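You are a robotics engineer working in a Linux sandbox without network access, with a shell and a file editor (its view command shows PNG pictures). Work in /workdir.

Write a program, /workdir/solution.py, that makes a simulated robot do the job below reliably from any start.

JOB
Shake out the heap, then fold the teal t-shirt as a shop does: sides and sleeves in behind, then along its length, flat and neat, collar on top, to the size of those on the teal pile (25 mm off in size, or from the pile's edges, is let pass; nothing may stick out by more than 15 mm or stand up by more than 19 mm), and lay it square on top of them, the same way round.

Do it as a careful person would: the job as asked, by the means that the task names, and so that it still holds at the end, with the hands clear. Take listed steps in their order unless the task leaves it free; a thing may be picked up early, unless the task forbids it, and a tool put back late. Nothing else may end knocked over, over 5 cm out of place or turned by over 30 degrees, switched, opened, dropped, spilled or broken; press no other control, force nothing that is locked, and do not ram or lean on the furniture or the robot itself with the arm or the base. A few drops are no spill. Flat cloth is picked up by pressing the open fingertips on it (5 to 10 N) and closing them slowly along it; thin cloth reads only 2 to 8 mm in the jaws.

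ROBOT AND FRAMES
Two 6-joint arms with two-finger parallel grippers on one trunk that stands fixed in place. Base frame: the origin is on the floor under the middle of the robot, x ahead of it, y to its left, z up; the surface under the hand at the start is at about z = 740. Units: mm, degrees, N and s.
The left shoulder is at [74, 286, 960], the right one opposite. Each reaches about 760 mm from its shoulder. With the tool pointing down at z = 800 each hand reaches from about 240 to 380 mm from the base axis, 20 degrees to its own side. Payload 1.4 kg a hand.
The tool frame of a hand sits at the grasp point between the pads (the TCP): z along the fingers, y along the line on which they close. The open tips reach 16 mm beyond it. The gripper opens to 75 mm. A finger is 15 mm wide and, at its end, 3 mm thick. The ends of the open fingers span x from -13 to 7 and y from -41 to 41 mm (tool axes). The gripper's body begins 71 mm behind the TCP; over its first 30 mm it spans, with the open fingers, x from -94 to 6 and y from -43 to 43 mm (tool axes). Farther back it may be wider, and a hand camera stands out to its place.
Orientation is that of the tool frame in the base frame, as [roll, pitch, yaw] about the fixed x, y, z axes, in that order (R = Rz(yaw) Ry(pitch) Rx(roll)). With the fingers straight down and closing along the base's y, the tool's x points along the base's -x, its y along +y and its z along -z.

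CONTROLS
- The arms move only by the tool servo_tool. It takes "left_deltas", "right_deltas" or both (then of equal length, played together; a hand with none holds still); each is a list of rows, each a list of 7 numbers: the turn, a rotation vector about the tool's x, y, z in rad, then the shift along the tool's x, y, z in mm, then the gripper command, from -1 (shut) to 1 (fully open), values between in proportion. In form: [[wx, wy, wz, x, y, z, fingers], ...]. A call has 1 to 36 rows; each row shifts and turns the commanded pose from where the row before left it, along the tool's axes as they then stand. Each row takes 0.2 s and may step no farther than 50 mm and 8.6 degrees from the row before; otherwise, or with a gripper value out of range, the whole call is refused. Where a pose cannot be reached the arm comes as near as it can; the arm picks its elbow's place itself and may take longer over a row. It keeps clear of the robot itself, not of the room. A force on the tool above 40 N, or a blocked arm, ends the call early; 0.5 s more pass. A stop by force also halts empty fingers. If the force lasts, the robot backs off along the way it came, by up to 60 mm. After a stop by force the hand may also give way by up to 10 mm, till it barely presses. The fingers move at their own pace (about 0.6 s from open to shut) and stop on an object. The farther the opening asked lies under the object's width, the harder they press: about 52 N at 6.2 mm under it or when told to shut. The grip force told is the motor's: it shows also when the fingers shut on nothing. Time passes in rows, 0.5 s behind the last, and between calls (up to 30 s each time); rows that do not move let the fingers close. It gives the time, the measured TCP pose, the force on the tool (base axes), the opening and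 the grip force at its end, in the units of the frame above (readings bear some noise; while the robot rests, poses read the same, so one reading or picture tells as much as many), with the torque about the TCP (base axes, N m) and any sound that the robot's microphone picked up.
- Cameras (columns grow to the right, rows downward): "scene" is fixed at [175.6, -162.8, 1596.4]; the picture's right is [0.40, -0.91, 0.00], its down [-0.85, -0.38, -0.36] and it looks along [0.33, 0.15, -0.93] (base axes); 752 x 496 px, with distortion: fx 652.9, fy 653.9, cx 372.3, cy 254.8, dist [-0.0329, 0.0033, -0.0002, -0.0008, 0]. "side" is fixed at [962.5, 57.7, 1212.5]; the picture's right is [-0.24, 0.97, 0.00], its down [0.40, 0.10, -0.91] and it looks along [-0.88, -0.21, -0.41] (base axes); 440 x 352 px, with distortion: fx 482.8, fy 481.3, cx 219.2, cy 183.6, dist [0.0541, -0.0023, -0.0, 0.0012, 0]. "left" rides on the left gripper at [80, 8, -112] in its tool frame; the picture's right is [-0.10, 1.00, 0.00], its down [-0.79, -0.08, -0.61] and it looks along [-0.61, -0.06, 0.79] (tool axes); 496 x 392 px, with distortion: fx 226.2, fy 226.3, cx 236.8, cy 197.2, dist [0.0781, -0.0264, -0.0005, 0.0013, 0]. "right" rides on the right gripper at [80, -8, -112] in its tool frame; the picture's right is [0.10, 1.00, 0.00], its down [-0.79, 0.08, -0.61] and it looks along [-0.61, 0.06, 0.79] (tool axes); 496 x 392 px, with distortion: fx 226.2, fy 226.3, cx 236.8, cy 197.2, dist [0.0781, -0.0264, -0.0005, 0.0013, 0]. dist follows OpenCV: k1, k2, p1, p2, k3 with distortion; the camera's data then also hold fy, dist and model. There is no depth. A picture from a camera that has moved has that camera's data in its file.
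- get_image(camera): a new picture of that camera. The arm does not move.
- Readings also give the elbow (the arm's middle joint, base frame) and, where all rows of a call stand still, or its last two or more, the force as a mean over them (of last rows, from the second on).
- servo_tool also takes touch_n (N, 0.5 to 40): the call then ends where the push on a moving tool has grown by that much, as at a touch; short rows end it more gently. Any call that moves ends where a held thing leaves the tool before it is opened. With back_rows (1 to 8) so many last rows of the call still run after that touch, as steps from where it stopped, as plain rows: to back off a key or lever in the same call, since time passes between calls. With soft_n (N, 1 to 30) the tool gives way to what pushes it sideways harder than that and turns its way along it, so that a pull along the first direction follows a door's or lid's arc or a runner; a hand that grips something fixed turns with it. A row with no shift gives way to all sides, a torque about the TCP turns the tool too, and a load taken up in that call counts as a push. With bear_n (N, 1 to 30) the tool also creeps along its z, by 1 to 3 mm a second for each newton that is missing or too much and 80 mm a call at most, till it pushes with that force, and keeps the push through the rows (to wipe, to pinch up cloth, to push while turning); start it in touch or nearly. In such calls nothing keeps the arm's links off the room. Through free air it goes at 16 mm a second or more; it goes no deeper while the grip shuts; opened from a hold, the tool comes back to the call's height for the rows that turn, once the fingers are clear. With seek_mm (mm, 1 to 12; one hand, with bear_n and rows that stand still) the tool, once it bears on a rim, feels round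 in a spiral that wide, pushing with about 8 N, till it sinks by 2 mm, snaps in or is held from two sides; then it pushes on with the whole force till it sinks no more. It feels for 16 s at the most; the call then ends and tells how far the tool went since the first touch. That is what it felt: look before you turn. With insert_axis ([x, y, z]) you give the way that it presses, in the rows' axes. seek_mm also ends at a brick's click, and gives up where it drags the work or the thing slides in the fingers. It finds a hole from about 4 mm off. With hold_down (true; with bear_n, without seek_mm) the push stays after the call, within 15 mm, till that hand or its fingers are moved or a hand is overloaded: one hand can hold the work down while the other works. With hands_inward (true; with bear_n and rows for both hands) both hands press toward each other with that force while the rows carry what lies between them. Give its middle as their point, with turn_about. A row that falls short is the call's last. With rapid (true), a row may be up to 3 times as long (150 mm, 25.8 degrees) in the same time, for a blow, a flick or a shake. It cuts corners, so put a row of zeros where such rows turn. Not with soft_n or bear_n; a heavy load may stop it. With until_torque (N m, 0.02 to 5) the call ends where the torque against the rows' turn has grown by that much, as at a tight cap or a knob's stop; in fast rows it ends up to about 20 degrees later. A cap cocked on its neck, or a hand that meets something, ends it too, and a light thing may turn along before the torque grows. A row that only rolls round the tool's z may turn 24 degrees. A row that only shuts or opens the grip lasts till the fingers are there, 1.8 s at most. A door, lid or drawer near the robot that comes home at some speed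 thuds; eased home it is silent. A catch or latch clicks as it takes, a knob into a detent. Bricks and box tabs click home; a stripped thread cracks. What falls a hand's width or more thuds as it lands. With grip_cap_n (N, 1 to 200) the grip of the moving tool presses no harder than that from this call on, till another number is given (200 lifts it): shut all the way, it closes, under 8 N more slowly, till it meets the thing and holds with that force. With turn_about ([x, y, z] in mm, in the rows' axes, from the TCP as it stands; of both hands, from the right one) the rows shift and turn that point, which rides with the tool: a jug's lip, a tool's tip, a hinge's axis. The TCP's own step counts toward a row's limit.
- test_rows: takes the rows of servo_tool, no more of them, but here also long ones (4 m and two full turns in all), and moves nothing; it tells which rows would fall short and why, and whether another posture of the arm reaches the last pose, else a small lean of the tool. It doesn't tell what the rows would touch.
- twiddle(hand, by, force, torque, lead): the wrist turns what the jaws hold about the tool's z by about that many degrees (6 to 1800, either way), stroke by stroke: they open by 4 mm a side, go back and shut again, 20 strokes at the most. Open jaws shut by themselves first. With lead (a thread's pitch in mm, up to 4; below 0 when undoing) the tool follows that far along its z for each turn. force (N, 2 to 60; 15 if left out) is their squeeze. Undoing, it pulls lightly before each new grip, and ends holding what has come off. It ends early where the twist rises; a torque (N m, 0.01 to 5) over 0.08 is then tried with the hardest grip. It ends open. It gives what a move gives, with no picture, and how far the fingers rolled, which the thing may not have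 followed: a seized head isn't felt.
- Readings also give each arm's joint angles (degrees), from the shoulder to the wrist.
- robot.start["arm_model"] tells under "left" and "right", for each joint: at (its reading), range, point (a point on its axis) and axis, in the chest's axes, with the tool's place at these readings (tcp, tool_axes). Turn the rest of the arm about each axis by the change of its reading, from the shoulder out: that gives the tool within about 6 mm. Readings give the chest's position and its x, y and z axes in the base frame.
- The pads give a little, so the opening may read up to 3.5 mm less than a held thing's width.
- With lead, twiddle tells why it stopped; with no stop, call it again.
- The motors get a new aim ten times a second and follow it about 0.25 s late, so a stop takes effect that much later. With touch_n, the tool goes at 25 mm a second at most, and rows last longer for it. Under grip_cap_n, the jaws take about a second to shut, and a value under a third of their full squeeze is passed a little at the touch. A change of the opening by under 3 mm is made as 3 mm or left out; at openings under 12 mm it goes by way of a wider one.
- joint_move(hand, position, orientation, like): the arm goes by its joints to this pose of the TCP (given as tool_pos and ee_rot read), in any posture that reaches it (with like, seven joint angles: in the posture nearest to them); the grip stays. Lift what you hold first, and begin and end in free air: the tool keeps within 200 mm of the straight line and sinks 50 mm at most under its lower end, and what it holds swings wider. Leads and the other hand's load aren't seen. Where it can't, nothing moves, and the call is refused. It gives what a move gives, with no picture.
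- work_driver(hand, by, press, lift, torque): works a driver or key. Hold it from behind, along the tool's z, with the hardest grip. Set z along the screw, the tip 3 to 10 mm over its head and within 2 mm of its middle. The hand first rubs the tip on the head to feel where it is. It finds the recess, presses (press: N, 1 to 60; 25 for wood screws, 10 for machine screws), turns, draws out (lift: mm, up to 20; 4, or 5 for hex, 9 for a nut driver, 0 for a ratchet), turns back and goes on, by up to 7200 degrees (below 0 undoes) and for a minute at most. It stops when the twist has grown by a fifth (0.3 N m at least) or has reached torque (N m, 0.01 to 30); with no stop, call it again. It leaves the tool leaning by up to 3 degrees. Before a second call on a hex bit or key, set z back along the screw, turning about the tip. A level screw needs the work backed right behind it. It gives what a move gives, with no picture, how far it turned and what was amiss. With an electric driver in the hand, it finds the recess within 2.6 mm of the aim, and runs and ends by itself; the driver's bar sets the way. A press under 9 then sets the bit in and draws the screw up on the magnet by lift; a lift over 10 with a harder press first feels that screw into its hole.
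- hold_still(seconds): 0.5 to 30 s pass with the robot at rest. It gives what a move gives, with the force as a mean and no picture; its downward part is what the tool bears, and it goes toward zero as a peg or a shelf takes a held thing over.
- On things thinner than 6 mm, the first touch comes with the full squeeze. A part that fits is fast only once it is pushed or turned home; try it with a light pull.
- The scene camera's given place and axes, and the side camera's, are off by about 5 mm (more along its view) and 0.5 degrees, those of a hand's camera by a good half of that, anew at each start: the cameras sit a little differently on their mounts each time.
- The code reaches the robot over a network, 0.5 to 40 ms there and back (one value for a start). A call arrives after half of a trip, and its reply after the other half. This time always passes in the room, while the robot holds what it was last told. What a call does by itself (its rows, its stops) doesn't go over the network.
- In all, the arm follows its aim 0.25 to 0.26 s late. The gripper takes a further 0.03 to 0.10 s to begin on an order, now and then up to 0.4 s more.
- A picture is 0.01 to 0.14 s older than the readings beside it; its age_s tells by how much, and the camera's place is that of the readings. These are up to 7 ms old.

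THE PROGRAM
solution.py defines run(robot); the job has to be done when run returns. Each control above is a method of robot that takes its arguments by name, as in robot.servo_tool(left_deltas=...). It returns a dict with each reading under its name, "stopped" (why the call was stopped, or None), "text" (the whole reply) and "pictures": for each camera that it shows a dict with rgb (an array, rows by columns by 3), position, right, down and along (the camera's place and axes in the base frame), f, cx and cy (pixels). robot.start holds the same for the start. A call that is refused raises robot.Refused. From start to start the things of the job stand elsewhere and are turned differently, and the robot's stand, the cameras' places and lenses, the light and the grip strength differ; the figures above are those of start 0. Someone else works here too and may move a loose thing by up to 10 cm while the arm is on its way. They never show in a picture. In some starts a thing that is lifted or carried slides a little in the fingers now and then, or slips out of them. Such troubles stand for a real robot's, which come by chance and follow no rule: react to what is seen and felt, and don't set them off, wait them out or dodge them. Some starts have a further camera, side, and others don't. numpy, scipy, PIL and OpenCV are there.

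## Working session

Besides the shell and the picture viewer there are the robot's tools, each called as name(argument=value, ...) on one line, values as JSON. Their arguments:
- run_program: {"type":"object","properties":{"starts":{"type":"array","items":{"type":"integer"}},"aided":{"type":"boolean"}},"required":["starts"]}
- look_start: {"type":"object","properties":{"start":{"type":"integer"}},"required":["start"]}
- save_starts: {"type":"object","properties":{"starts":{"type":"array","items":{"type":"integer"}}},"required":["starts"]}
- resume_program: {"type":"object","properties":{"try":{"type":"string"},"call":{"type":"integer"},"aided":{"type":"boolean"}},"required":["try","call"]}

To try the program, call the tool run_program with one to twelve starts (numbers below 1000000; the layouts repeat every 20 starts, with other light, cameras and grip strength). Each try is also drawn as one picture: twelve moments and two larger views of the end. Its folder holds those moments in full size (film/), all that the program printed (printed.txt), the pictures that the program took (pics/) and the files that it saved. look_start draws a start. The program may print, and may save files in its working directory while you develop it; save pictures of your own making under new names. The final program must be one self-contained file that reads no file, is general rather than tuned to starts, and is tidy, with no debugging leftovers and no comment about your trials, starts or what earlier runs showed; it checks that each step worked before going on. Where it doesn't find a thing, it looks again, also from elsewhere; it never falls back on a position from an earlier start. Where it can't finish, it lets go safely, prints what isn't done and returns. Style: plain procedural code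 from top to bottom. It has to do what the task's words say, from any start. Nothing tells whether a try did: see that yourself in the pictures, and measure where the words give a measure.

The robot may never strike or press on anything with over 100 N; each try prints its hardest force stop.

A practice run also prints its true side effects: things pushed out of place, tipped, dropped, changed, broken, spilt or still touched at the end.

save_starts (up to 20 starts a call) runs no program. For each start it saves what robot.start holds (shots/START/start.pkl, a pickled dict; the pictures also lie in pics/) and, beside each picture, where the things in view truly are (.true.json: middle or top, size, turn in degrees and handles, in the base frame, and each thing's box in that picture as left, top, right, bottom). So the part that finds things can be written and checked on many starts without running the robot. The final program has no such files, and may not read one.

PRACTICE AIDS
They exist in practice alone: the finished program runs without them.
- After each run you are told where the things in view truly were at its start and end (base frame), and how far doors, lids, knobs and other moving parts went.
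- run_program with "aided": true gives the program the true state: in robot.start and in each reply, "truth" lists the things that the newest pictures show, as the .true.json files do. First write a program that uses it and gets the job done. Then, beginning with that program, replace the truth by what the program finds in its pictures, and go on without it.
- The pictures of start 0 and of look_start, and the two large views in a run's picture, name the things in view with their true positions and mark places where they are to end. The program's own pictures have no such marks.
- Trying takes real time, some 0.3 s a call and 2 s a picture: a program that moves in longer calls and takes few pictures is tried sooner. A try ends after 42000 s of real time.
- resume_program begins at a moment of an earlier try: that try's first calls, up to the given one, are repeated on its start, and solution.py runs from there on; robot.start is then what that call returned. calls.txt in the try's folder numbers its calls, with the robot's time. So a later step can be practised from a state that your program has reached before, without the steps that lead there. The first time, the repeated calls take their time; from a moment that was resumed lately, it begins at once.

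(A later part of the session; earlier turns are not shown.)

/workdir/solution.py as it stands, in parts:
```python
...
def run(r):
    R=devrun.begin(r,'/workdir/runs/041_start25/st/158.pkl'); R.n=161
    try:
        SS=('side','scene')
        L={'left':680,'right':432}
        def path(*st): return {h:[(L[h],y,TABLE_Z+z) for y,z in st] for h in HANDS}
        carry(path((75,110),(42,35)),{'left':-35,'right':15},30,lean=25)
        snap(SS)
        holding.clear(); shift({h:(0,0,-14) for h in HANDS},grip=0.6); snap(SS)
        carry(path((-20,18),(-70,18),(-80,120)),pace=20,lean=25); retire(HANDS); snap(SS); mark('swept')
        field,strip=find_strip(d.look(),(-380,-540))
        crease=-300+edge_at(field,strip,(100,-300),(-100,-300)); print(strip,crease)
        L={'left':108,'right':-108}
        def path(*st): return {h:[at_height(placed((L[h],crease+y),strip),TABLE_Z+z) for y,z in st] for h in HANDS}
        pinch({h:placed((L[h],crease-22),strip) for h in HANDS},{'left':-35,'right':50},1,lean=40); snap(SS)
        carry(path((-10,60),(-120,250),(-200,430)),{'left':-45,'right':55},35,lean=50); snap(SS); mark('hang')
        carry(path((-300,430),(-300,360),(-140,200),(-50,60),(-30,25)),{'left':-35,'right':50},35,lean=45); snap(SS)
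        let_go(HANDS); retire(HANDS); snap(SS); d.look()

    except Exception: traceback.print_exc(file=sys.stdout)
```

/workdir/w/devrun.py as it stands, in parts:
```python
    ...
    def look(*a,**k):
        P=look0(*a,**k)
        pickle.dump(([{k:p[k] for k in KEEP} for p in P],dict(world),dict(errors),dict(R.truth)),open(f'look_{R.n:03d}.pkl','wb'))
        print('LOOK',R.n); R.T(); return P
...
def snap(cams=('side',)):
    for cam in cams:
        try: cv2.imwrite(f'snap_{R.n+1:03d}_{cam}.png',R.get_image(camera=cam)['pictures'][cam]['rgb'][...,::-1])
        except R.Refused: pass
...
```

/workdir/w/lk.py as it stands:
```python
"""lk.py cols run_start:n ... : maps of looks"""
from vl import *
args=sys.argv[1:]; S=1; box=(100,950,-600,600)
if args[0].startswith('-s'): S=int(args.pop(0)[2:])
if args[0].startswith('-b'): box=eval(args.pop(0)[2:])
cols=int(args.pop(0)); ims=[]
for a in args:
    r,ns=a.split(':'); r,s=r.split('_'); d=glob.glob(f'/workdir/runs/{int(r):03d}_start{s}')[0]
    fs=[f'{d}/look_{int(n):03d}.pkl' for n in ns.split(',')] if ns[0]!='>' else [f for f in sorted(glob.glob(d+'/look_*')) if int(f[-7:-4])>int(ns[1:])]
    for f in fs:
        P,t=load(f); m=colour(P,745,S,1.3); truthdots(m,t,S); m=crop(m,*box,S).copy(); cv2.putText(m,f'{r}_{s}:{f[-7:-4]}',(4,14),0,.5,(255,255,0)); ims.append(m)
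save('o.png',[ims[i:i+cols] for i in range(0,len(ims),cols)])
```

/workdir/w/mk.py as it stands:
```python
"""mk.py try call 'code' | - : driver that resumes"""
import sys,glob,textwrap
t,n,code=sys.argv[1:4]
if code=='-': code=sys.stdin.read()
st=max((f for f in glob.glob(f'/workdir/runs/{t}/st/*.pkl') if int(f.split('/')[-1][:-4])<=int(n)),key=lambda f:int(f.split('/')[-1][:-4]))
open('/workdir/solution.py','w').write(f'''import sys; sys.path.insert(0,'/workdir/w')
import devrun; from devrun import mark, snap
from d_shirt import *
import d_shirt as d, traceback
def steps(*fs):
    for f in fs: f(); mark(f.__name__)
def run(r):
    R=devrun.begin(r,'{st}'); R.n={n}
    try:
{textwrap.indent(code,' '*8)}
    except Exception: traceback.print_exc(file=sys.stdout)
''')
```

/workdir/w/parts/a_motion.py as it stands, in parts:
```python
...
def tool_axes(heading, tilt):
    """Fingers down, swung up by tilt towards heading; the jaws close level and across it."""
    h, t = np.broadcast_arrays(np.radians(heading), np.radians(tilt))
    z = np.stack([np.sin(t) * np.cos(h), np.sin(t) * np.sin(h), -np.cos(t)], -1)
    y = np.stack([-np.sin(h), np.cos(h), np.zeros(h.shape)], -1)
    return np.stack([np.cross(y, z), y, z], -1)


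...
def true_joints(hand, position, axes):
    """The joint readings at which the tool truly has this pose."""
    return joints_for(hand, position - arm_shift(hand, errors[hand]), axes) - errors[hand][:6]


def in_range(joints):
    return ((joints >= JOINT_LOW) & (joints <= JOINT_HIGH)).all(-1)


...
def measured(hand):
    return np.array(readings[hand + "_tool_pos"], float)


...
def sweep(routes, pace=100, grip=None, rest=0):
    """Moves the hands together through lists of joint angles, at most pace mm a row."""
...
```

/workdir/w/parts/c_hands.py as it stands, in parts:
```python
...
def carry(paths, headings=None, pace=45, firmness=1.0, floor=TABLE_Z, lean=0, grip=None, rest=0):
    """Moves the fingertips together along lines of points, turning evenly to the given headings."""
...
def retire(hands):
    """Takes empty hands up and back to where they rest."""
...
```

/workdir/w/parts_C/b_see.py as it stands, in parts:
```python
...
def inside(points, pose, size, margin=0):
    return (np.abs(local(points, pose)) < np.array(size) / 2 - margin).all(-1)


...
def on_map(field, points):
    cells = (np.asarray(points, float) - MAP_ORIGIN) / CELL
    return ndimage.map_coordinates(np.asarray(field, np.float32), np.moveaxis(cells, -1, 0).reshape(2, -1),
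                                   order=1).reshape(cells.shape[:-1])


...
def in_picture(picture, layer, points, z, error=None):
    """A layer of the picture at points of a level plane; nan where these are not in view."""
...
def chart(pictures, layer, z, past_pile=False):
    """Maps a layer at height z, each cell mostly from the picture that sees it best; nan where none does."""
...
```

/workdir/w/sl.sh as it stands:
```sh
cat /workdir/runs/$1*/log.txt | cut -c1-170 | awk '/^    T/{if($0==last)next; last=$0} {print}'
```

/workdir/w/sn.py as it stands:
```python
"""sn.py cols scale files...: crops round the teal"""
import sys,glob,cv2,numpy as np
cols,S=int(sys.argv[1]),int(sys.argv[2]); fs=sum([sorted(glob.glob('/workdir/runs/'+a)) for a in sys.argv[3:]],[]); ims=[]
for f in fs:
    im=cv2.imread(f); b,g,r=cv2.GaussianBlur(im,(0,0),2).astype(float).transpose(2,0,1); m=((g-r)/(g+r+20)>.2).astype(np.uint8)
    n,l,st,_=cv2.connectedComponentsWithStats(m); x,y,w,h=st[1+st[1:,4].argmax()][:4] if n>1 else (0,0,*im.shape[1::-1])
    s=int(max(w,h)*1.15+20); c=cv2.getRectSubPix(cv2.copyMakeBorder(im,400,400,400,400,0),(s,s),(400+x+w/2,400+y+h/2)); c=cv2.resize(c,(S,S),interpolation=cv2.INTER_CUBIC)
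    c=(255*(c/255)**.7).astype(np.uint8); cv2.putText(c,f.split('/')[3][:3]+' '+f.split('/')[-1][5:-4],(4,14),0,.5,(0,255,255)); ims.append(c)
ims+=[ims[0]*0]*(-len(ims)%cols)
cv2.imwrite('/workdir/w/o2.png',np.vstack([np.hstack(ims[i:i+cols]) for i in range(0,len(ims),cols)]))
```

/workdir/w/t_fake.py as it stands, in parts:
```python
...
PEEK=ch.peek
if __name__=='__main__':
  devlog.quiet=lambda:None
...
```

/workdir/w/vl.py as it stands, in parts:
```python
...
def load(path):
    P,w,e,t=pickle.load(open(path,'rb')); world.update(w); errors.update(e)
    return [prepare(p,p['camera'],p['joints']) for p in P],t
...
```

View /workdir/w/o.png

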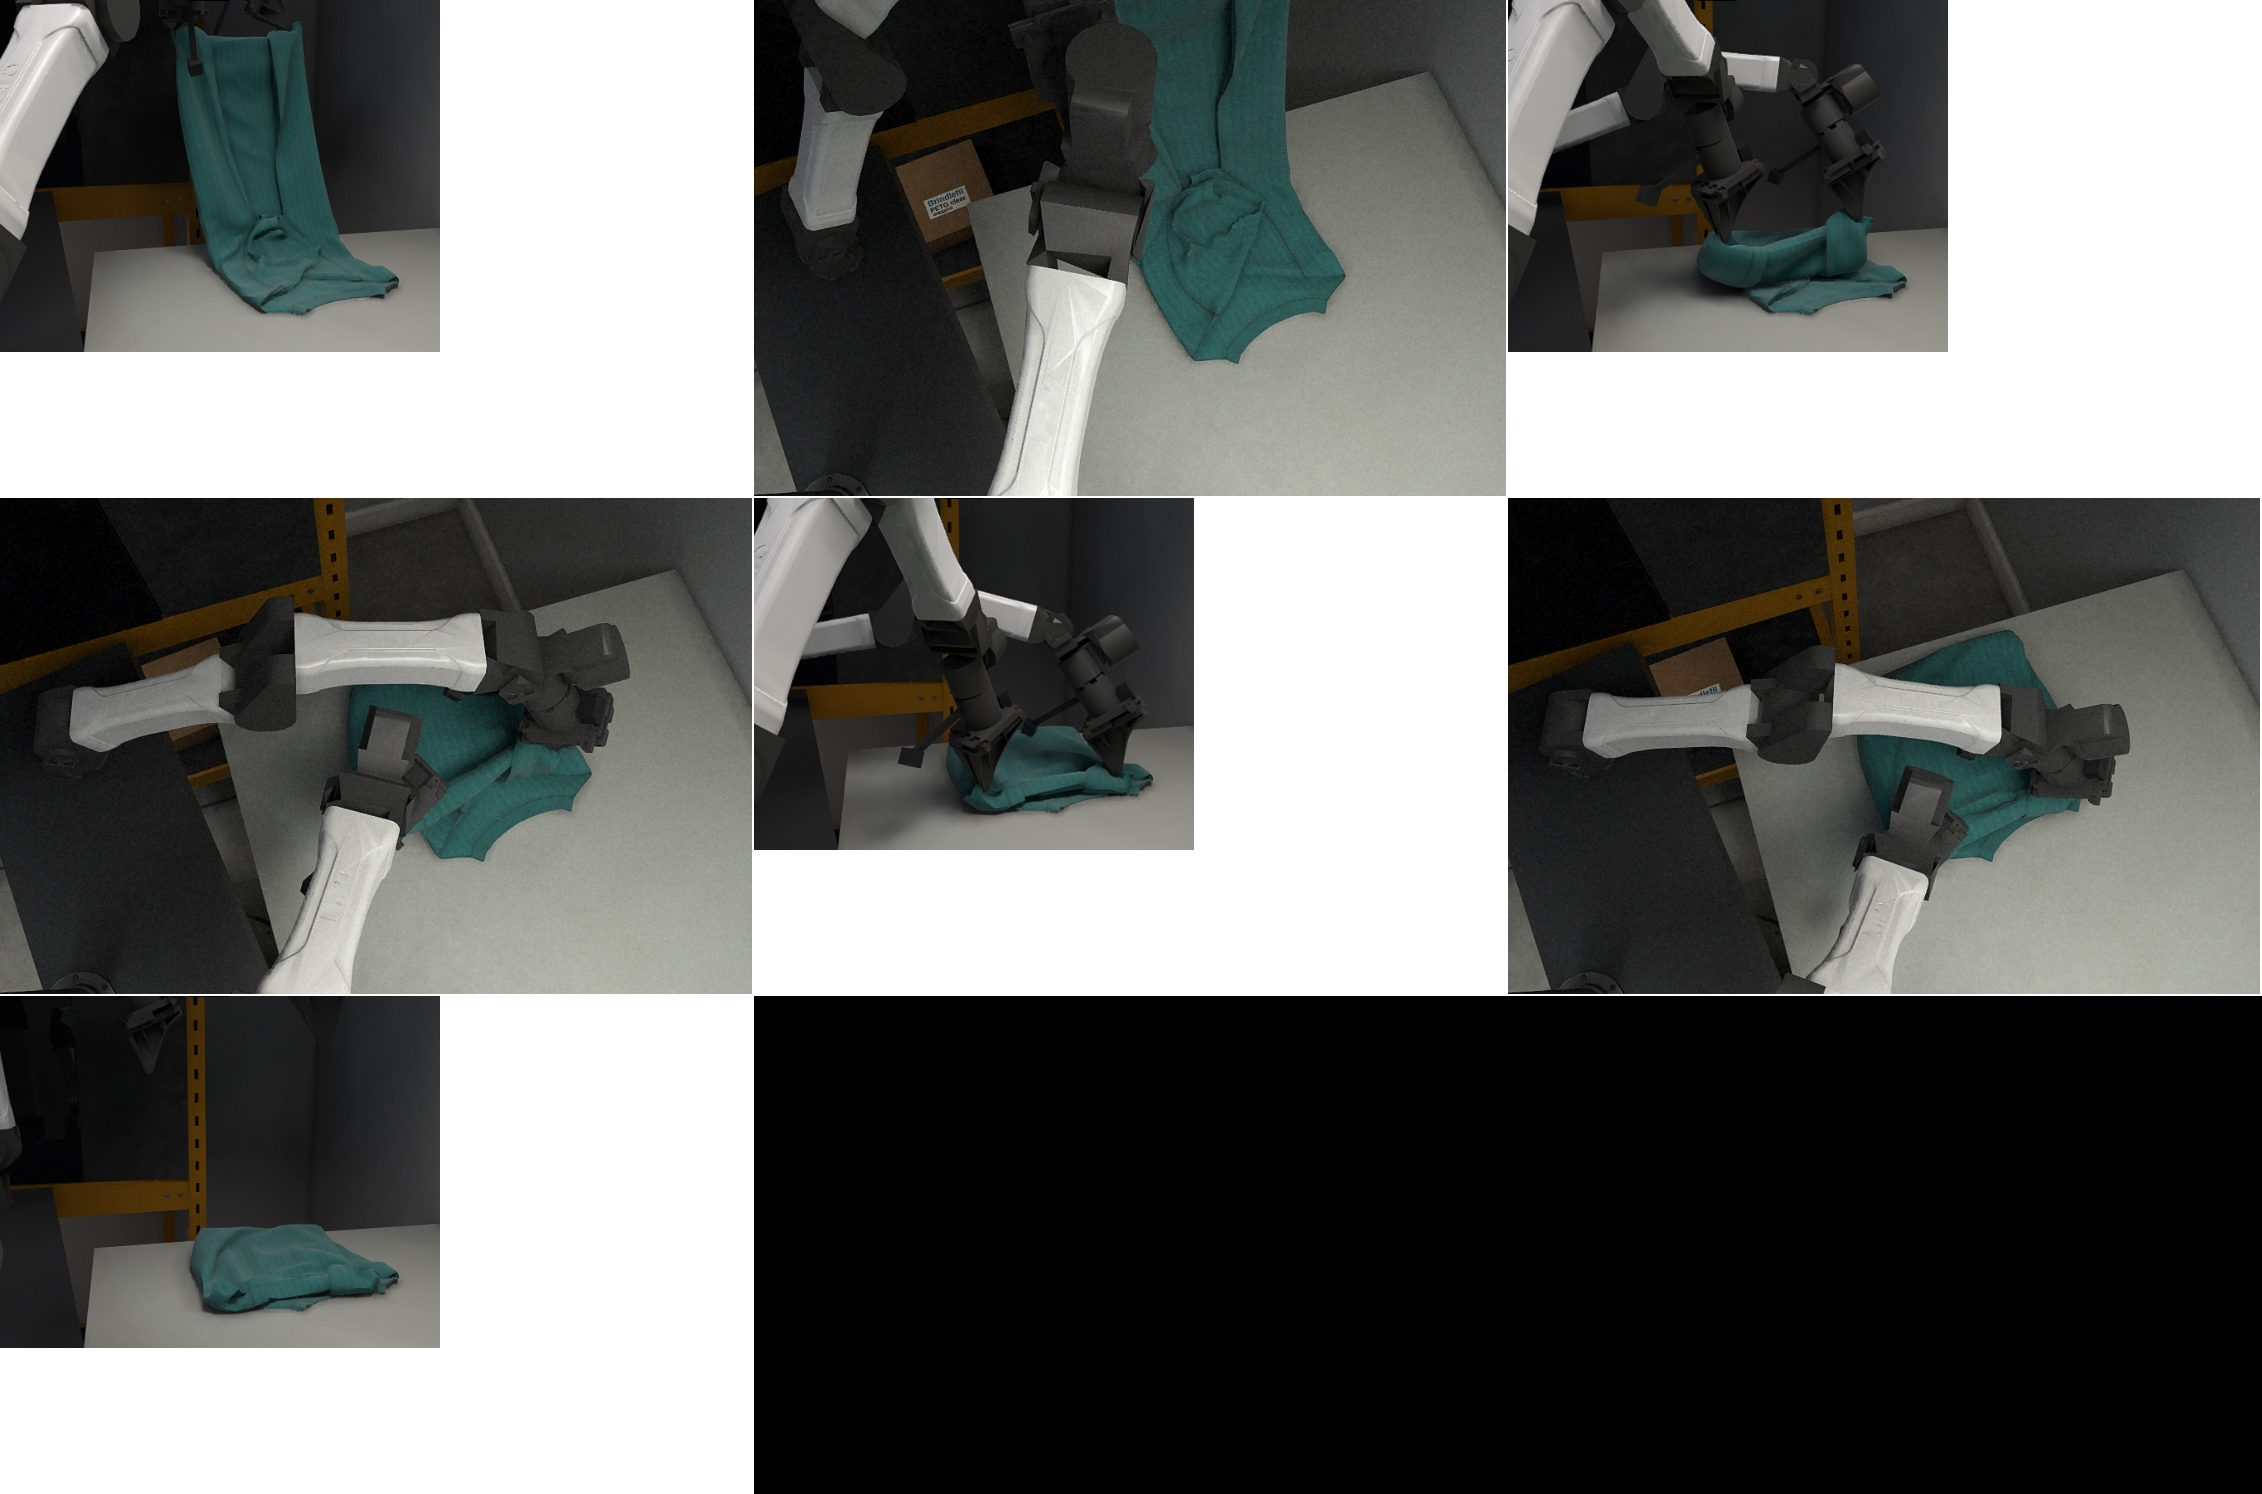

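View /workdir/w/o2.png

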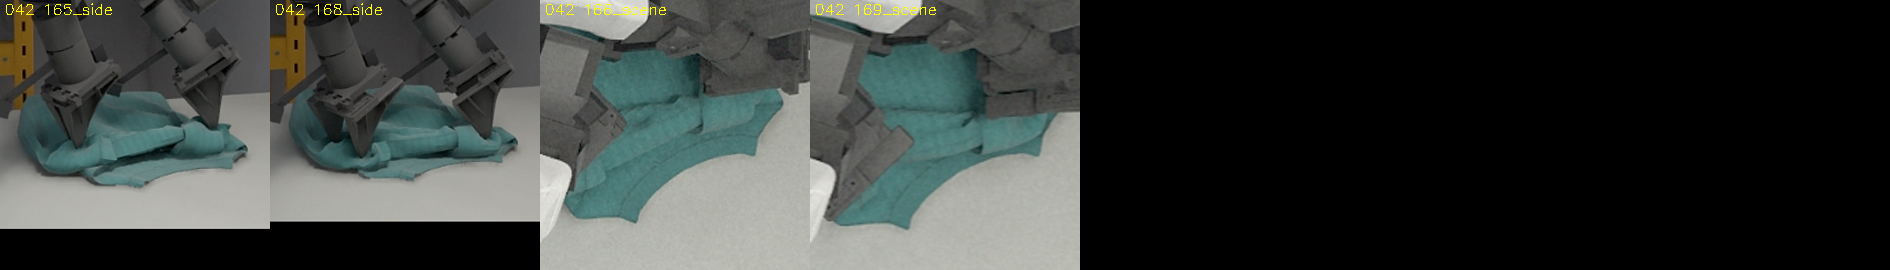

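```bash
cd /workdir && sed -i '2a import os; os.system("rm -f /workdir/w/o.png")' w/lk.py && python3 - <<'E'
s=open('/workdir/solution.py').read()
s=s.replace("carry(path((75,110),(42,35)),{'left':-35,'right':15},30,lean=25)","carry(path((42,35)),{'left':-40,'right':25},30,lean=30)")
s=s.replace("carry(path((-20,18),(-70,18),(-80,120)),pace=20,lean=25)","L={'left':662,'right':440}; carry(path((-50,16),(-55,120)),pace=20,lean=25)")
open('/workdir/solution.py','w').write(s)
E
```

```text
(no output)
```

resume_program(try="041_start25", call=161, aided=true)

```text
start 25: the program ran to its end; ended at 265 s after 41 calls; force stops 0; side effects: shirt board was pushed out of place; picture: runs/043_start25/film.png
truly, at the start (base frame, mm): teal t-shirt middle [487.0, -131.0, 784.0], its own corners (two of the hem, then the upper outer ends) [[493.0, -37.0, 744.0], [504.0, -144.0, 742.0], [375.0, -33.0, 752.0], [557.0, -72.0, 741.0]], the middle of its top edge [440.0, -235.0, 745.0], 12% lying open
truly, at the end (base frame, mm): teal t-shirt middle [523.0, 127.0, 756.0], its own corners (two of the hem, then the upper outer ends) [[352.0, -4.0, 746.0], [583.0, -42.0, 742.0], [516.0, 79.0, 755.0], [536.0, 62.0, 757.0]], the middle of its top edge [538.0, 2.0, 742.0], 29% lying open; smoked cupboard door middle [-28.0, 478.0, 1228.0], turned to 0.0 degrees (shut 0.0, open 110.0); folded teal t-shirt middle [365.0, -594.0, 777.0], turned -89.0 degrees
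truly, parts that move: smoked cupboard door turns from 0 (shut) to 110 (open) degrees: 0 at the start, 0 to 0 on the way, 0 at the end
```

```bash
cd /workdir && sh w/sl.sh 043 && python3 w/lk.py -s2 -b300,800,-150,380 2 '43_25:>150'; python3 w/sn.py 7 270 '043*/snap*side*' '043*/snap*scene*'
```

```text
#162 15r 221.6s 3  |l 672,38,810 e2,-2,9 F3,-1,-0 w2.7 |r 425,34,787 e-4,0,5 F-3,-3,1 w3.0
    T [[466, 32, 778], [626, 67, 773], [490, 101, 745], [611, 141, 759]] neck [565, -23, 742] open 0.26 top 793.0
#165 13r 222.9s 1  |l 674,36,802 e4,-5,14 F0,-1,0 w59.9 |r 430,37,777 e1,3,9 F0,0,1 w60.4
#168 26r 225.8s 11  |l 648,-58,884 e1,-1,-5 F5,-4,0 w59.9 |r 436,-62,861 e0,-1,-6 F-0,0,-1 w60.4
#169 2r 228.1s 8R  |l 336,255,1120 e2,-6,9 F0,-0,3 w59.9 |r 339,-299,1112 e2,1,1 F-2,0,-3 w60.4
MARK swept 171 01:54:20
    T [[464, -71, 742], [566, -91, 749], [491, 87, 745], [608, 137, 759]] neck [571, -28, 741] open 0.3 top 792.0
    board [373.0, -598.0, 744.0] -1.0 [ 369.4 -599.4   -0.8]
#172 2r 230.6s 9R  |l 470,168,1039 e-1,-1,5 F-3,-1,-1 w0.0 |r 350,-116,1102 e-1,-1,2 F0,0,0 w0.0
#175 4r 234.2s 15R  |l 372,87,1208 e2,-3,3 F0,2,-2 w0.0 |r 445,-521,1091 e1,-1,4 F-2,1,-1 w0.0
#178 2r 236.5s 8R  |l 336,258,1116 e2,-3,5 F1,-1,3 w0.0 |r 339,-301,1112 e2,-1,0 F2,-1,2 w0.0
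LOOK 178
[553.5 592.9  -1.8] -326.0
#179 3r 239.3s 10R  |l 644,245,848 e3,-1,13 F1,0,1 w74.7 |r 429,237,818 e-6,1,6 F-4,-5,0 w75.0
#180 6r 240.2s 2  |l 647,243,799 e5,-4,15 F0,-1,0 w74.7 |r 436,240,776 e2,4,15 F-0,-1,1 w75.0
#181 15r 241.4s 3  |l 656,242,781 e18,-7,39 F-2,-0,6 w74.9 |r 446,249,760 e14,16,43 F-3,-3,6 w75.0
#182 29r 243.3s 1  |l 655,238,780 e17,-11,37 F-3,1,8 w6.8 |r 457,246,759 e24,13,43 F0,-1,4 w4.2
#185 58r 247.3s 16  |l 626,70,1184 e1,2,-16 F-1,-0,-1 w6.5 |r 438,58,1160 e9,-2,-10 F3,3,1 w4.0
    T [[373, 11, 873], [608, 18, 828], [510, 48, 976], [562, 35, 978]] neck [571, 33, 878] open 0.09 top 1182.0
MARK hang 187 01:56:27
    T [[371, 12, 873], [610, 27, 828], [512, 49, 975], [562, 39, 977]] neck [571, 40, 878] open 0.09 top 1183.0
    board [373.0, -598.0, 744.0] -1.0 [ 369.4 -599.4   -0.8]
#188 65r 251.9s 19  |l 637,234,800 e-2,-5,9 F-1,0,1 w6.5 |r 446,227,779 e13,-1,11 F-3,-6,1 w4.0
    T [[352, -4, 747], [583, -42, 742], [516, 80, 755], [536, 63, 757]] neck [538, 2, 742] open 0.27 top 804.0
#191 13r 252.9s 1  |l 640,234,803 e1,-5,11 F-1,0,1 w44.5 |r 443,228,776 e9,-0,9 F-1,-0,1 w44.8
#192 16r 254.4s 4  |l 646,236,975 e2,-2,10 F-6,1,-2 w44.5 |r 440,225,934 e6,-3,-7 F3,4,1 w44.8
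#193 4r 256.9s 10R  |l 339,260,1116 e4,-1,5 F1,0,1 w44.5 |r 340,-300,1115 e3,0,4 F1,-0,2 w44.8
#196 3r 259.3s 9R  |l 470,168,1040 e-1,-1,7 F-2,-0,-1 w0.0 |r 352,-115,1107 e1,0,7 F0,0,1 w0.0
#199 4r 263.0s 15R  |l 371,88,1207 e1,-2,2 F-0,-1,2 w0.0 |r 442,-523,1097 e-2,-3,9 F-1,-0,-0 w0.0
#202 3r 265.2s 8R  |l 336,260,1116 e2,-2,5 F2,-1,2 w0.0 |r 339,-302,1113 e2,-2,2 F0,0,2 w0.0
LOOK 202
    T [[352, -4, 746], [583, -42, 742], [516, 79, 755], [536, 62, 757]] neck [538, 2, 742] open 0.29 top 802.0
```

View /workdir/w/o.png

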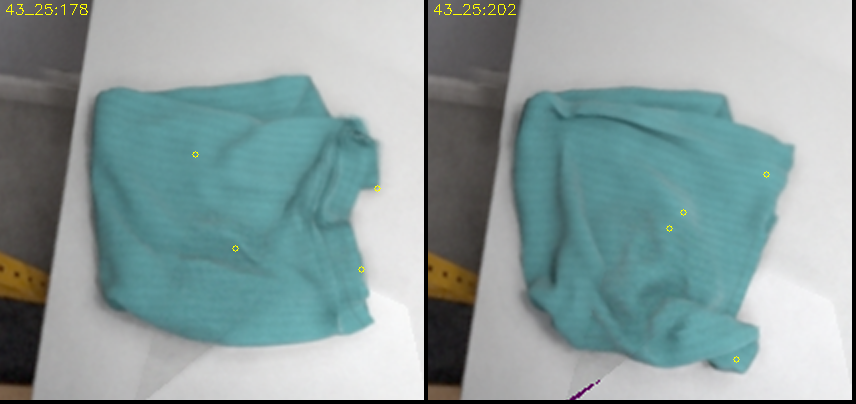

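View /workdir/w/o2.png

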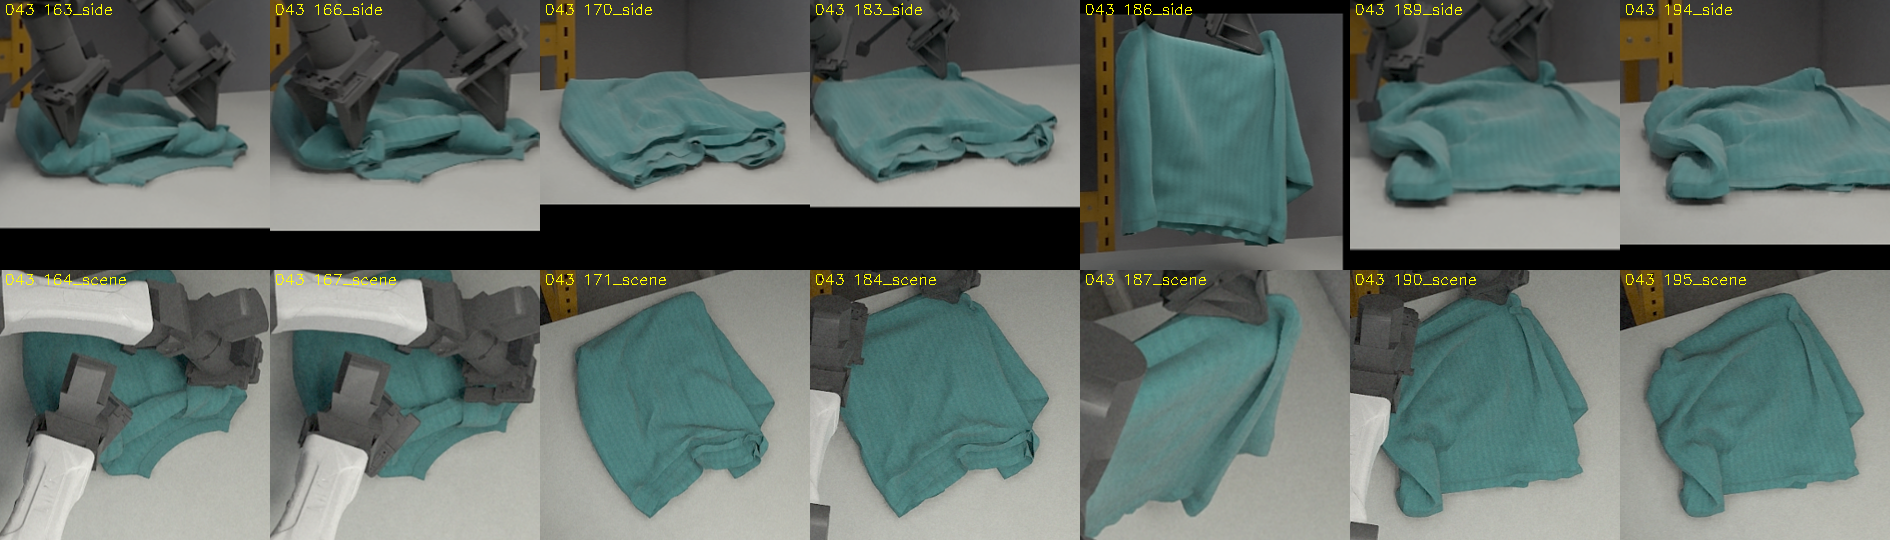

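```bash
cd /workdir && python3 w/mk.py 039_start25 129 - <<'E'
def ax(h,t,r): return tool_axes(h,t)@Rotation.from_euler('z',r,degrees=True).as_matrix()
A={'left':ax(0,55,-90),'right':ax(0,45,90)}
def q(h,x,z,g):
    a=A[h]; up=a[:,1]*np.sign(a[2,1]); tip=np.array([x,Y[h],TABLE_Z+z]); j=true_joints(h,tip-16*a[:,2]+up*(g/2+3),a); assert in_range(j),j; return j
def go(*st,pace=20): sweep({h:[q(h,E[h]+x,z,g) for x,z,g in st] for h in HANDS},pace,st[-1][2]/37.5-1)
Y={'left':195,'right':-350}; E={'left':528,'right':534}
SS=('left','right','side')
go((-25,150,50),(-25,25,50),pace=100); go((-25,-8,50)); snap(SS)
go((28,-8,50),pace=12); snap(SS)
for g in (35,20,0): go((28,-8,g))
snap(SS); holding.update(HANDS)
go((40,90,0)); snap(SS)
go((28,0,0)); holding.clear(); go((28,0,30)); go((-30,5,30),(-40,60,30)); snap(SS); retire(HANDS); d.look()
E
```

```text
(no output)
```

resume_program(try="039_start25", call=129, aided=true)

```text
start 25: the program ran to its end; ended at 185 s after 6 calls; force stops 1, the hardest at 40 N; side effects: shirt board was pushed out of place; picture: runs/044_start25/film.png
truly, at the start (base frame, mm): teal t-shirt middle [487.0, -131.0, 784.0], its own corners (two of the hem, then the upper outer ends) [[493.0, -37.0, 744.0], [504.0, -144.0, 742.0], [375.0, -33.0, 752.0], [557.0, -72.0, 741.0]], the middle of its top edge [440.0, -235.0, 745.0], 12% lying open
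truly, at the end (base frame, mm): teal t-shirt middle [666.0, -107.0, 747.0], its own corners (two of the hem, then the upper outer ends) [[608.0, 234.0, 750.0], [730.0, 251.0, 747.0], [594.0, -284.0, 745.0], [722.0, -249.0, 765.0]], the middle of its top edge [668.0, -406.0, 742.0], 51% lying open; shirt board middle [373.0, -598.0, 744.0], turned -91.0 degrees; folded teal t-shirt middle [365.0, -594.0, 777.0], turned -89.0 degrees; folded teal t-shirt middle [371.0, -599.0, 758.0], turned -92.0 degrees
truly, parts that move: smoked cupboard door turns from 0 (shut) to 110 (open) degrees: 0 at the start, 0 to 0 on the way, 0 at the end
```

```bash
cd /workdir && sh w/sl.sh 044 && python3 w/lk.py -s2 -b450,880,-480,320 2 '44_25:>130'; cat > w/hc.py <<'E'
"""hc.py cols size half files: hand pictures cropped round the fingertips"""
import sys,glob,cv2,numpy as np
cols,S,H=map(int,sys.argv[1:4]); fs=sum([sorted(glob.glob('/workdir/runs/'+a)) for a in sys.argv[4:]],[]); ims=[]
for f in fs:
    c=cv2.resize(cv2.getRectSubPix(cv2.imread(f),(2*H,2*H),(245,180)),(S,S),interpolation=cv2.INTER_CUBIC)
    c=(255*(c/255)**.7).astype(np.uint8); cv2.putText(c,f.split('/')[3][:3]+' '+f.split('/')[-1][5:-4],(4,14),0,.5,(0,255,255)); ims.append(c)
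ims+=[ims[0]*0]*(-len(ims)%cols)
cv2.imwrite('/workdir/w/o2.png',np.vstack([np.hstack(ims[i:i+cols]) for i in range(0,len(ims),cols)]))
E
python3 w/hc.py 5 340 140 '044*/snap*left*' '044*/snap*right*'
```

```text
#130 2r 183.1s 8R  |l 500,189,834 e7,-3,11 F0,-0,0 w49.8 |r 517,-345,794 e0,2,6 F1,-0,1 w50.4
#131 1r 184.3s 2  |l 496,191,798 e2,-1,7 F-4,0,5 w49.6 |r 516,-346,763 e0,1,7 F-2,1,2 w50.4
#135 2r 185.5s 5 stopped in row 3 (right hand): the force on the tool passed its limit at 40 N (the readings are from after the stop); the commanded pose is now the measu
Traceback (most recent call last):
  File "solution.py", line 18, in run
    go((28,-8,50),pace=12); snap(SS)
    ~~^^^^^^^^^^^^^^^^^^^^
  File "solution.py", line 14, in go
    def go(*st,pace=20): sweep({h:[q(h,E[h]+x,z,g) for x,z,g in st] for h in HANDS},pace,st[-1][2]/37.5-1)
                         ~~~~~^^^^^^^^^^^^^^^^^^^^^^^^^^^^^^^^^^^^^^^^^^^^^^^^^^^^^^^^^^^^^^^^^^^^^^^^^^^^
  File "/workdir/w/parts/a_motion.py", line 175, in sweep
    play({hand: path + path[-1:] * rest for hand, path in poses.items()}, grip)
    ~~~~^^^^^^^^^^^^^^^^^^^^^^^^^^^^^^^^^^^^^^^^^^^^^^^^^^^^^^^^^^^^^^^^^^^^^^^
  File "/workdir/w/parts/a_motion.py", line 154, in play
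    raise Trouble(reply["stopped"] or "an arm fell short of its aim")
a_motion.Trouble: stopped in row 3 (right hand): the force on the tool passed its limit at 40 N (the readings are from after the stop); the commanded pose is now the measTraceback (most recent call last):
  File "/workdir/w/lk.py", line 13, in <module>
    save('o.png',[ims[i:i+cols] for i in range(0,len(ims),cols)])
    ~~~~^^^^^^^^^^^^^^^^^^^^^^^^^^^^^^^^^^^^^^^^^^^^^^^^^^^^^^^^^
  File "/workdir/w/vl.py", line 28, in save
    W=max(r.shape[1] for r in R); A=np.vstack([np.pad(r,((0,4),(0,W-r.shape[1]),(0,0))) for r in R])
ValueError: max() iterable argument is empty
```

View /workdir/w/o.png

```text
The path /workdir/w/o.png does not exist. Please provide a valid path.
```

View /workdir/w/o2.png

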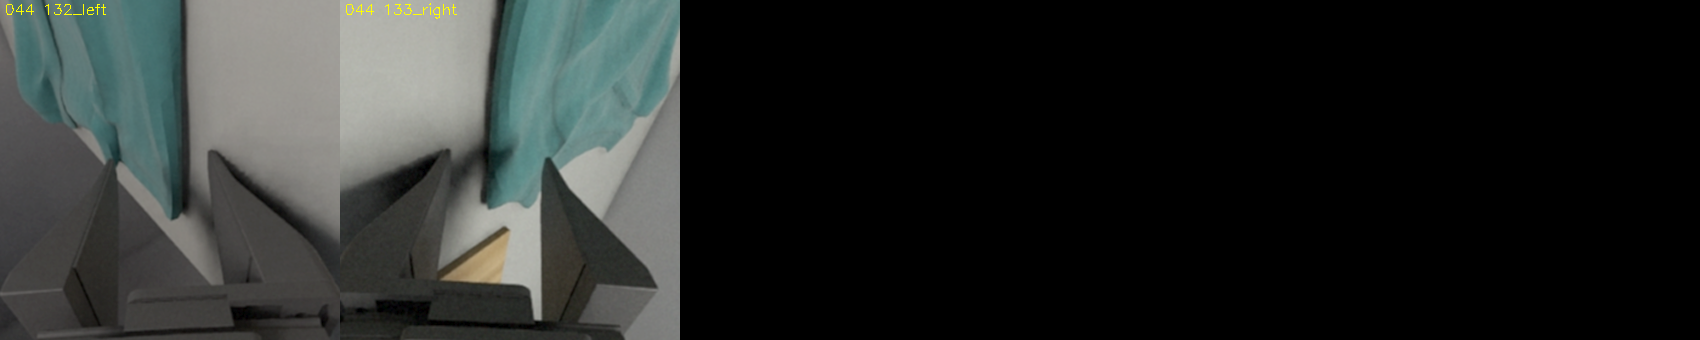

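```bash
cd /workdir && python3 w/mk.py 039_start25 129 - <<'E'
def ax(h,t,r): return tool_axes(h,t)@Rotation.from_euler('z',r,degrees=True).as_matrix()
A={'left':ax(0,56,-90),'right':ax(0,60,90)}
def q(h,x,z,g):
    a=A[h]; up=a[:,1]*np.sign(a[2,1]); tip=np.array([x,Y[h],TABLE_Z+z+Z[h]]); j=true_joints(h,tip-16*a[:,2]+up*(g/2+3),a); assert in_range(j),j; return j
def go(*st,pace=20): sweep({h:[q(h,E[h]+x,z,g) for x,z,g in st] for h in HANDS},pace,st[-1][2]/37.5-1)
Y={'left':195,'right':-350}; E={'left':528,'right':534}; Z={h:0 for h in HANDS}
SS=('left','right')
go((-20,150,40),(-20,25,40),pace=100); go((-20,-18,40)); snap(SS)
Z={h:-18+(measured(h)-aim[h][0])[2] for h in HANDS}; print(Z)
go((-20,-4,40),(5,-4,40),pace=10); go((30,-4,40),pace=10); snap(SS)
for g in (20,0): go((30,-4,g))
snap(SS); holding.update(HANDS)
go((40,90,0)); snap(SS)
go((28,0,0)); holding.clear(); go((28,0,30)); go((-30,5,30),(-40,60,30)); snap(SS); retire(HANDS); d.look()
E
```

```text
(no output)
```

resume_program(try="039_start25", call=129, aided=true)

```text
start 25: the program ran to its end; ended at 206 s after 28 calls; force stops 0; side effects: shirt board was pushed out of place; picture: runs/045_start25/film.png
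truly, at the start (base frame, mm): teal t-shirt middle [487.0, -131.0, 784.0], its own corners (two of the hem, then the upper outer ends) [[493.0, -37.0, 744.0], [504.0, -144.0, 742.0], [375.0, -33.0, 752.0], [557.0, -72.0, 741.0]], the middle of its top edge [440.0, -235.0, 745.0], 12% lying open
truly, at the end (base frame, mm): teal t-shirt middle [650.0, -106.0, 747.0], its own corners (two of the hem, then the upper outer ends) [[603.0, 243.0, 750.0], [715.0, 253.0, 747.0], [581.0, -285.0, 745.0], [696.0, -245.0, 765.0]], the middle of its top edge [657.0, -408.0, 742.0], 51% lying open; smoked cupboard door middle [-28.0, 478.0, 1228.0], turned to 0.0 degrees (shut 0.0, open 110.0); folded teal t-shirt middle [365.0, -594.0, 777.0], turned -89.0 degrees
truly, parts that move: smoked cupboard door turns from 0 (shut) to 110 (open) degrees: 0 at the start, 0 to 0 on the way, 0 at the end
```

```bash
cd /workdir && sh w/sl.sh 045 && python3 w/lk.py -s2 -b450,880,-480,320 2 '45_25:>130' 2>/dev/null; python3 w/hc.py 5 340 140 '045*/snap*left*' '045*/snap*right*'
```

```text
#130 2r 183.1s 8R  |l 501,189,830 e6,-3,10 F0,0,1 w39.7 |r 512,-346,788 e-0,1,4 F0,-0,1 w40.3
#131 1r 184.3s 3  |l 498,190,793 e3,-2,17 F-9,1,9 w39.5 |r 513,-346,757 e1,1,15 F-5,0,8 w40.1
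{'left': -1.4237271545832755, 'right': -2.7014058531227647}
#134 4r 185.9s 5  |l 525,188,802 e6,-5,13 F-2,1,2 w39.7 |r 539,-348,762 e3,-1,9 F0,-1,2 w40.3
#135 9r 187.0s 3  |l 546,190,797 e1,-2,8 F-1,0,1 w39.7 |r 562,-348,758 e1,-1,6 F-2,-1,1 w40.3
#138 11r 188.4s 1  |l 543,190,787 e4,-2,7 F0,-1,1 w19.8 |r 559,-349,750 e3,-1,6 F0,1,1 w20.3
#139 7r 189.1s 1  |l 542,190,787 e8,-3,15 F0,-1,2 w4.0 |r 558,-349,748 e6,-1,12 F1,0,2 w4.8
#142 14r 190.7s 5  |l 544,189,863 e0,-3,-3 F1,-1,-1 w4.0 |r 563,-347,826 e1,0,-3 F2,-0,-3 w4.2
    T [[599, 240, 800], [715, 253, 747], [590, -283, 783], [697, -246, 764]] neck [660, -404, 773] open 0.47 top 843.0
#145 15r 192.4s 5  |l 536,190,788 e5,-3,12 F-0,0,2 w4.0 |r 554,-347,749 e4,0,10 F-2,1,3 w4.2
    T [[604, 243, 750], [715, 253, 747], [581, -285, 745], [697, -246, 765]] neck [657, -408, 742] open 0.49 top 783.0
#146 11r 193.6s 1  |l 540,191,791 e-0,-1,3 F-1,1,-0 w29.8 |r 560,-346,754 e3,1,2 F-1,-0,0 w30.0
#147 9r 195.3s 6  |l 472,193,849 e-0,1,0 F1,0,-3 w30.0 |r 494,-348,811 e5,-1,-1 F2,0,-3 w30.0
#150 2r 197.8s 9R  |l 333,256,1110 e-2,-5,-1 F-1,0,-2 w30.0 |r 338,-299,1104 e1,1,-7 F-2,-1,-4 w30.0
#151 2r 200.1s 9R  |l 469,167,1039 e-2,-2,5 F-2,-0,-1 w0.0 |r 351,-114,1101 e-1,1,1 F1,-0,1 w0.0
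#154 3r 203.8s 15R  |l 373,89,1205 e3,-1,0 F2,-2,2 w0.0 |r 443,-518,1094 e-2,2,6 F-0,0,1 w0.0
#157 2r 206.0s 8R  |l 335,257,1114 e0,-4,2 F1,-1,2 w0.0 |r 340,-302,1112 e3,-2,1 F2,-1,3 w0.0
LOOK 157
    T [[603, 243, 750], [715, 253, 747], [581, -285, 745], [696, -245, 765]] neck [657, -408, 742] open 0.51 top 783.0
```

View /workdir/w/o.png

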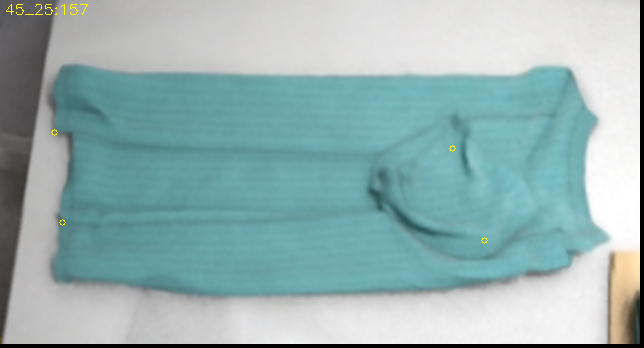

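View /workdir/w/o2.png

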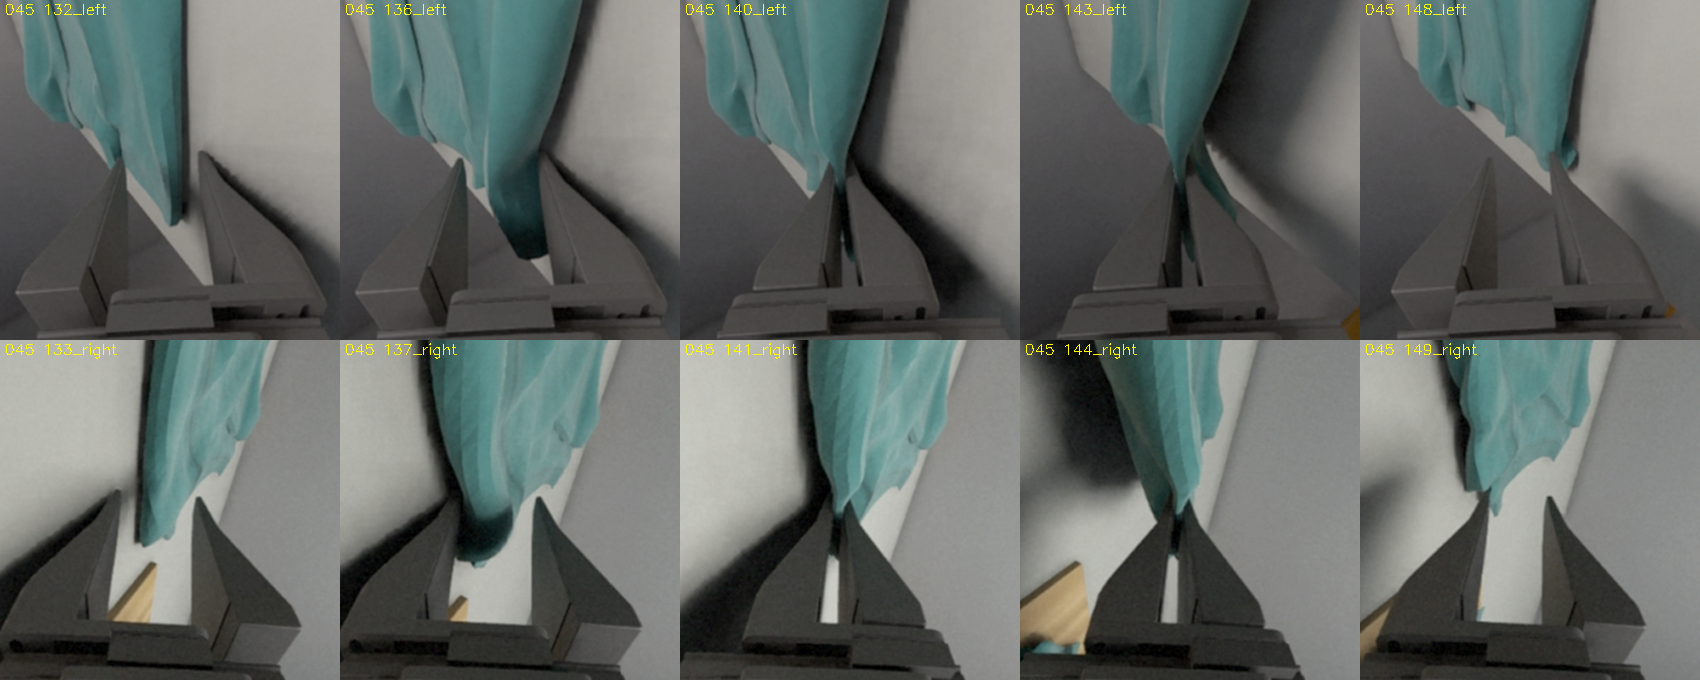

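```bash
cd /workdir && cat w/vl.py && cat > w/hm.py <<'E'
"""hm.py run_start:n,... : height maps"""
from vl import *
def heights(P,base=740,top=66,res=1.25):
    f=chart(P,'teal',base+15); 
    if base<760: f=np.where(inside(MAP_XY,world['board'],BOARD_SIZE,-25),0,f)
    l,n=ndimage.label(f>.5); m=l==1+np.bincount(l.ravel())[1:].argmax(); pts=MAP_XY[m]; lo,hi=pts.min(0)-15,pts.max(0)+15
    G=np.moveaxis(np.mgrid[lo[0]:hi[0]:res,lo[1]:hi[1]:res],0,-1); mask=on_map(m,G)>.5
    for p in P:
        g=np.log(p['rgb'][...,1:].astype(np.float32).mean(2)+8); p['g']=g
    zs=np.arange(0,top,1.5); C=[]
    B=lambda a,s:cv2.GaussianBlur(a,(0,0),s)
    for z in zs:
        V=[]
        for p in P:
            v=in_picture(p,'g',G,base+z); ok=np.isfinite(v); w=(ok&(np.nan_to_num(in_picture(p,'teal',G,base+z))>.8)).astype(np.float32); w=cv2.erode(w,np.ones((3,3))); v=np.nan_to_num(v)*w
            v=(B(v,.8)/(B(w,.8)+1e-6)-B(v,5)/(B(w,5)+1e-6))*w; V.append((v/np.sqrt(B(v*v,4)+2e-5),w))
        s=sum(B(a*b,4) for i,(a,_) in enumerate(V) for b,_ in V[:i]); w=sum(B(a*b,4) for i,(_,a) in enumerate(V) for _,b in V[:i])
        C.append(1-s/(w+.3))
    C=np.array(C).transpose(1,2,0); C[~mask]=np.minimum(zs/30,1)*.3; T=0
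    pen=np.minimum(.03*np.abs(np.subtract.outer(zs,zs)/1.5)**2+.12*(1-np.eye(len(zs))),5).astype(np.float32)*3
    for k in range(4):
        A=np.rot90(C,k).copy()
        for i in range(1,len(A)): m_=(A[i-1][:,None,:]+pen).min(2); A[i]+=m_-m_.min(1,keepdims=True)
        T=T+np.rot90(A,-k)
    H=ndimage.median_filter(zs[T.argmin(2)],7); return G,H*mask,mask
def show(G,H,mask,label):
    im=cv2.applyColorMap((H/60*255).clip(0,255).astype(np.uint8),cv2.COLORMAP_TURBO); im[~mask]=0; im=cv2.resize(im[::-1,::-1],None,fx=1.5,fy=1.5); h=H[::-1,::-1]
    for i in range(20,h.shape[0],24):
        for j in range(20,h.shape[1],24):
            if h[i,j]: cv2.putText(im,'%d'%h[i,j],(int(j*1.5)-7,int(i*1.5)+4),0,.35,(0,0,0))
    cv2.putText(im,label,(4,12),0,.45,(255,255,255)); return im
if __name__=='__main__':
    ims=[]; base=740
    for a in sys.argv[1:]:
        if a.isdigit(): base=int(a); continue
        r,ns=a.split(':'); r,s=r.split('_')
        for n in ns.split(','):
            P,t=load(f'/workdir/runs/{int(r):03d}_start{s}/look_{int(n):03d}.pkl'); G,H,m=heights(P,base)
            ims.append(show(G,H,m,f"{r}_{s}:{n} true {t['teal t-shirt']['top_z']-base:.0f} med {np.median(H[m]):.0f} p99 {np.percentile(H[m],99):.0f}"))
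    h=max(i.shape[0] for i in ims); cv2.imwrite('/workdir/w/o3.png',np.hstack([np.pad(i,((0,h-i.shape[0]),(0,4),(0,0))) for i in ims]))
E
time python3 w/hm.py 39_25:149 43_25:178
```

```text
import sys,pickle; sys.path.insert(0,'/workdir/w'); sys.path.insert(0,'/workdir/w/parts')
import numpy as np, cv2, glob, importlib, os
for f in sorted(glob.glob('/workdir/w/parts/?_*.py')): exec('from %s import *'%os.path.basename(f)[:-3])
np.set_printoptions(precision=1,suppress=True,linewidth=200,legacy='1.25')
def load(path):
    P,w,e,t=pickle.load(open(path,'rb')); world.update(w); errors.update(e)
    return [prepare(p,p['camera'],p['joints']) for p in P],t
def px(p,s=1): # map image: x up, y left
    c=(np.asarray(p,float)[...,:2]-MAP_ORIGIN)/CELL
    return np.stack([(MAP_XY.shape[1]-1-c[...,1])*s,(MAP_XY.shape[0]-1-c[...,0])*s],-1)
def img(field,s=1):
    f=np.asarray(field,np.float32)
    if f.ndim==2: f=np.dstack([f]*3)
    bad=np.isnan(f).any(2); a=(np.nan_to_num(f).clip(0,1)*255).astype(np.uint8); a[bad]=(90,0,90)
    a=np.ascontiguousarray(a[::-1,::-1]); return cv2.resize(a,None,fx=s,fy=s,interpolation=cv2.INTER_CUBIC) if s!=1 else a
def colour(P,z=743,s=1,gain=1.5): return img(chart(P,'colour',z).clip(0,9)**0.7*gain*0.7,s)
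def line(a,pts,c=(255,0,0),s=1,closed=False): cv2.polylines(a,[(px(pts,s)*8+(s-1)*4).round().astype(np.int32)],closed,c,1,cv2.LINE_AA,3)
def dot(a,p,c=(255,0,0),s=1,r=3): cv2.circle(a,tuple((px(p,s)+(s-1)/2).round().astype(int)),r,c,1)
def crop(a,x0,x1,y0,y1,s=1):
    (u0,v0),(u1,v1)=px([(x1,y1),(x0,y0)],s).astype(int); return a[max(v0,0):v1,max(u0,0):u1]
def truthdots(a,t,s=1):
    sh=t.get('teal t-shirt')
    if sh and 'own_corners' in sh:
        for p in sh['own_corners']: dot(a,p,(255,255,0),s)
def save(name,rows):
    if isinstance(rows,np.ndarray): rows=[[rows]]
    R=[np.hstack([np.pad(a,((0,max(b.shape[0] for b in r)-a.shape[0]),(0,4),(0,0))) for a in r]) for r in rows]
    W=max(r.shape[1] for r in R); A=np.vstack([np.pad(r,((0,4),(0,W-r.shape[1]),(0,0))) for r in R])
    cv2.imwrite('/workdir/w/'+name,A[...,::-1])
real	0m10.311s
user	0m10.054s
sys	0m0.661s
```

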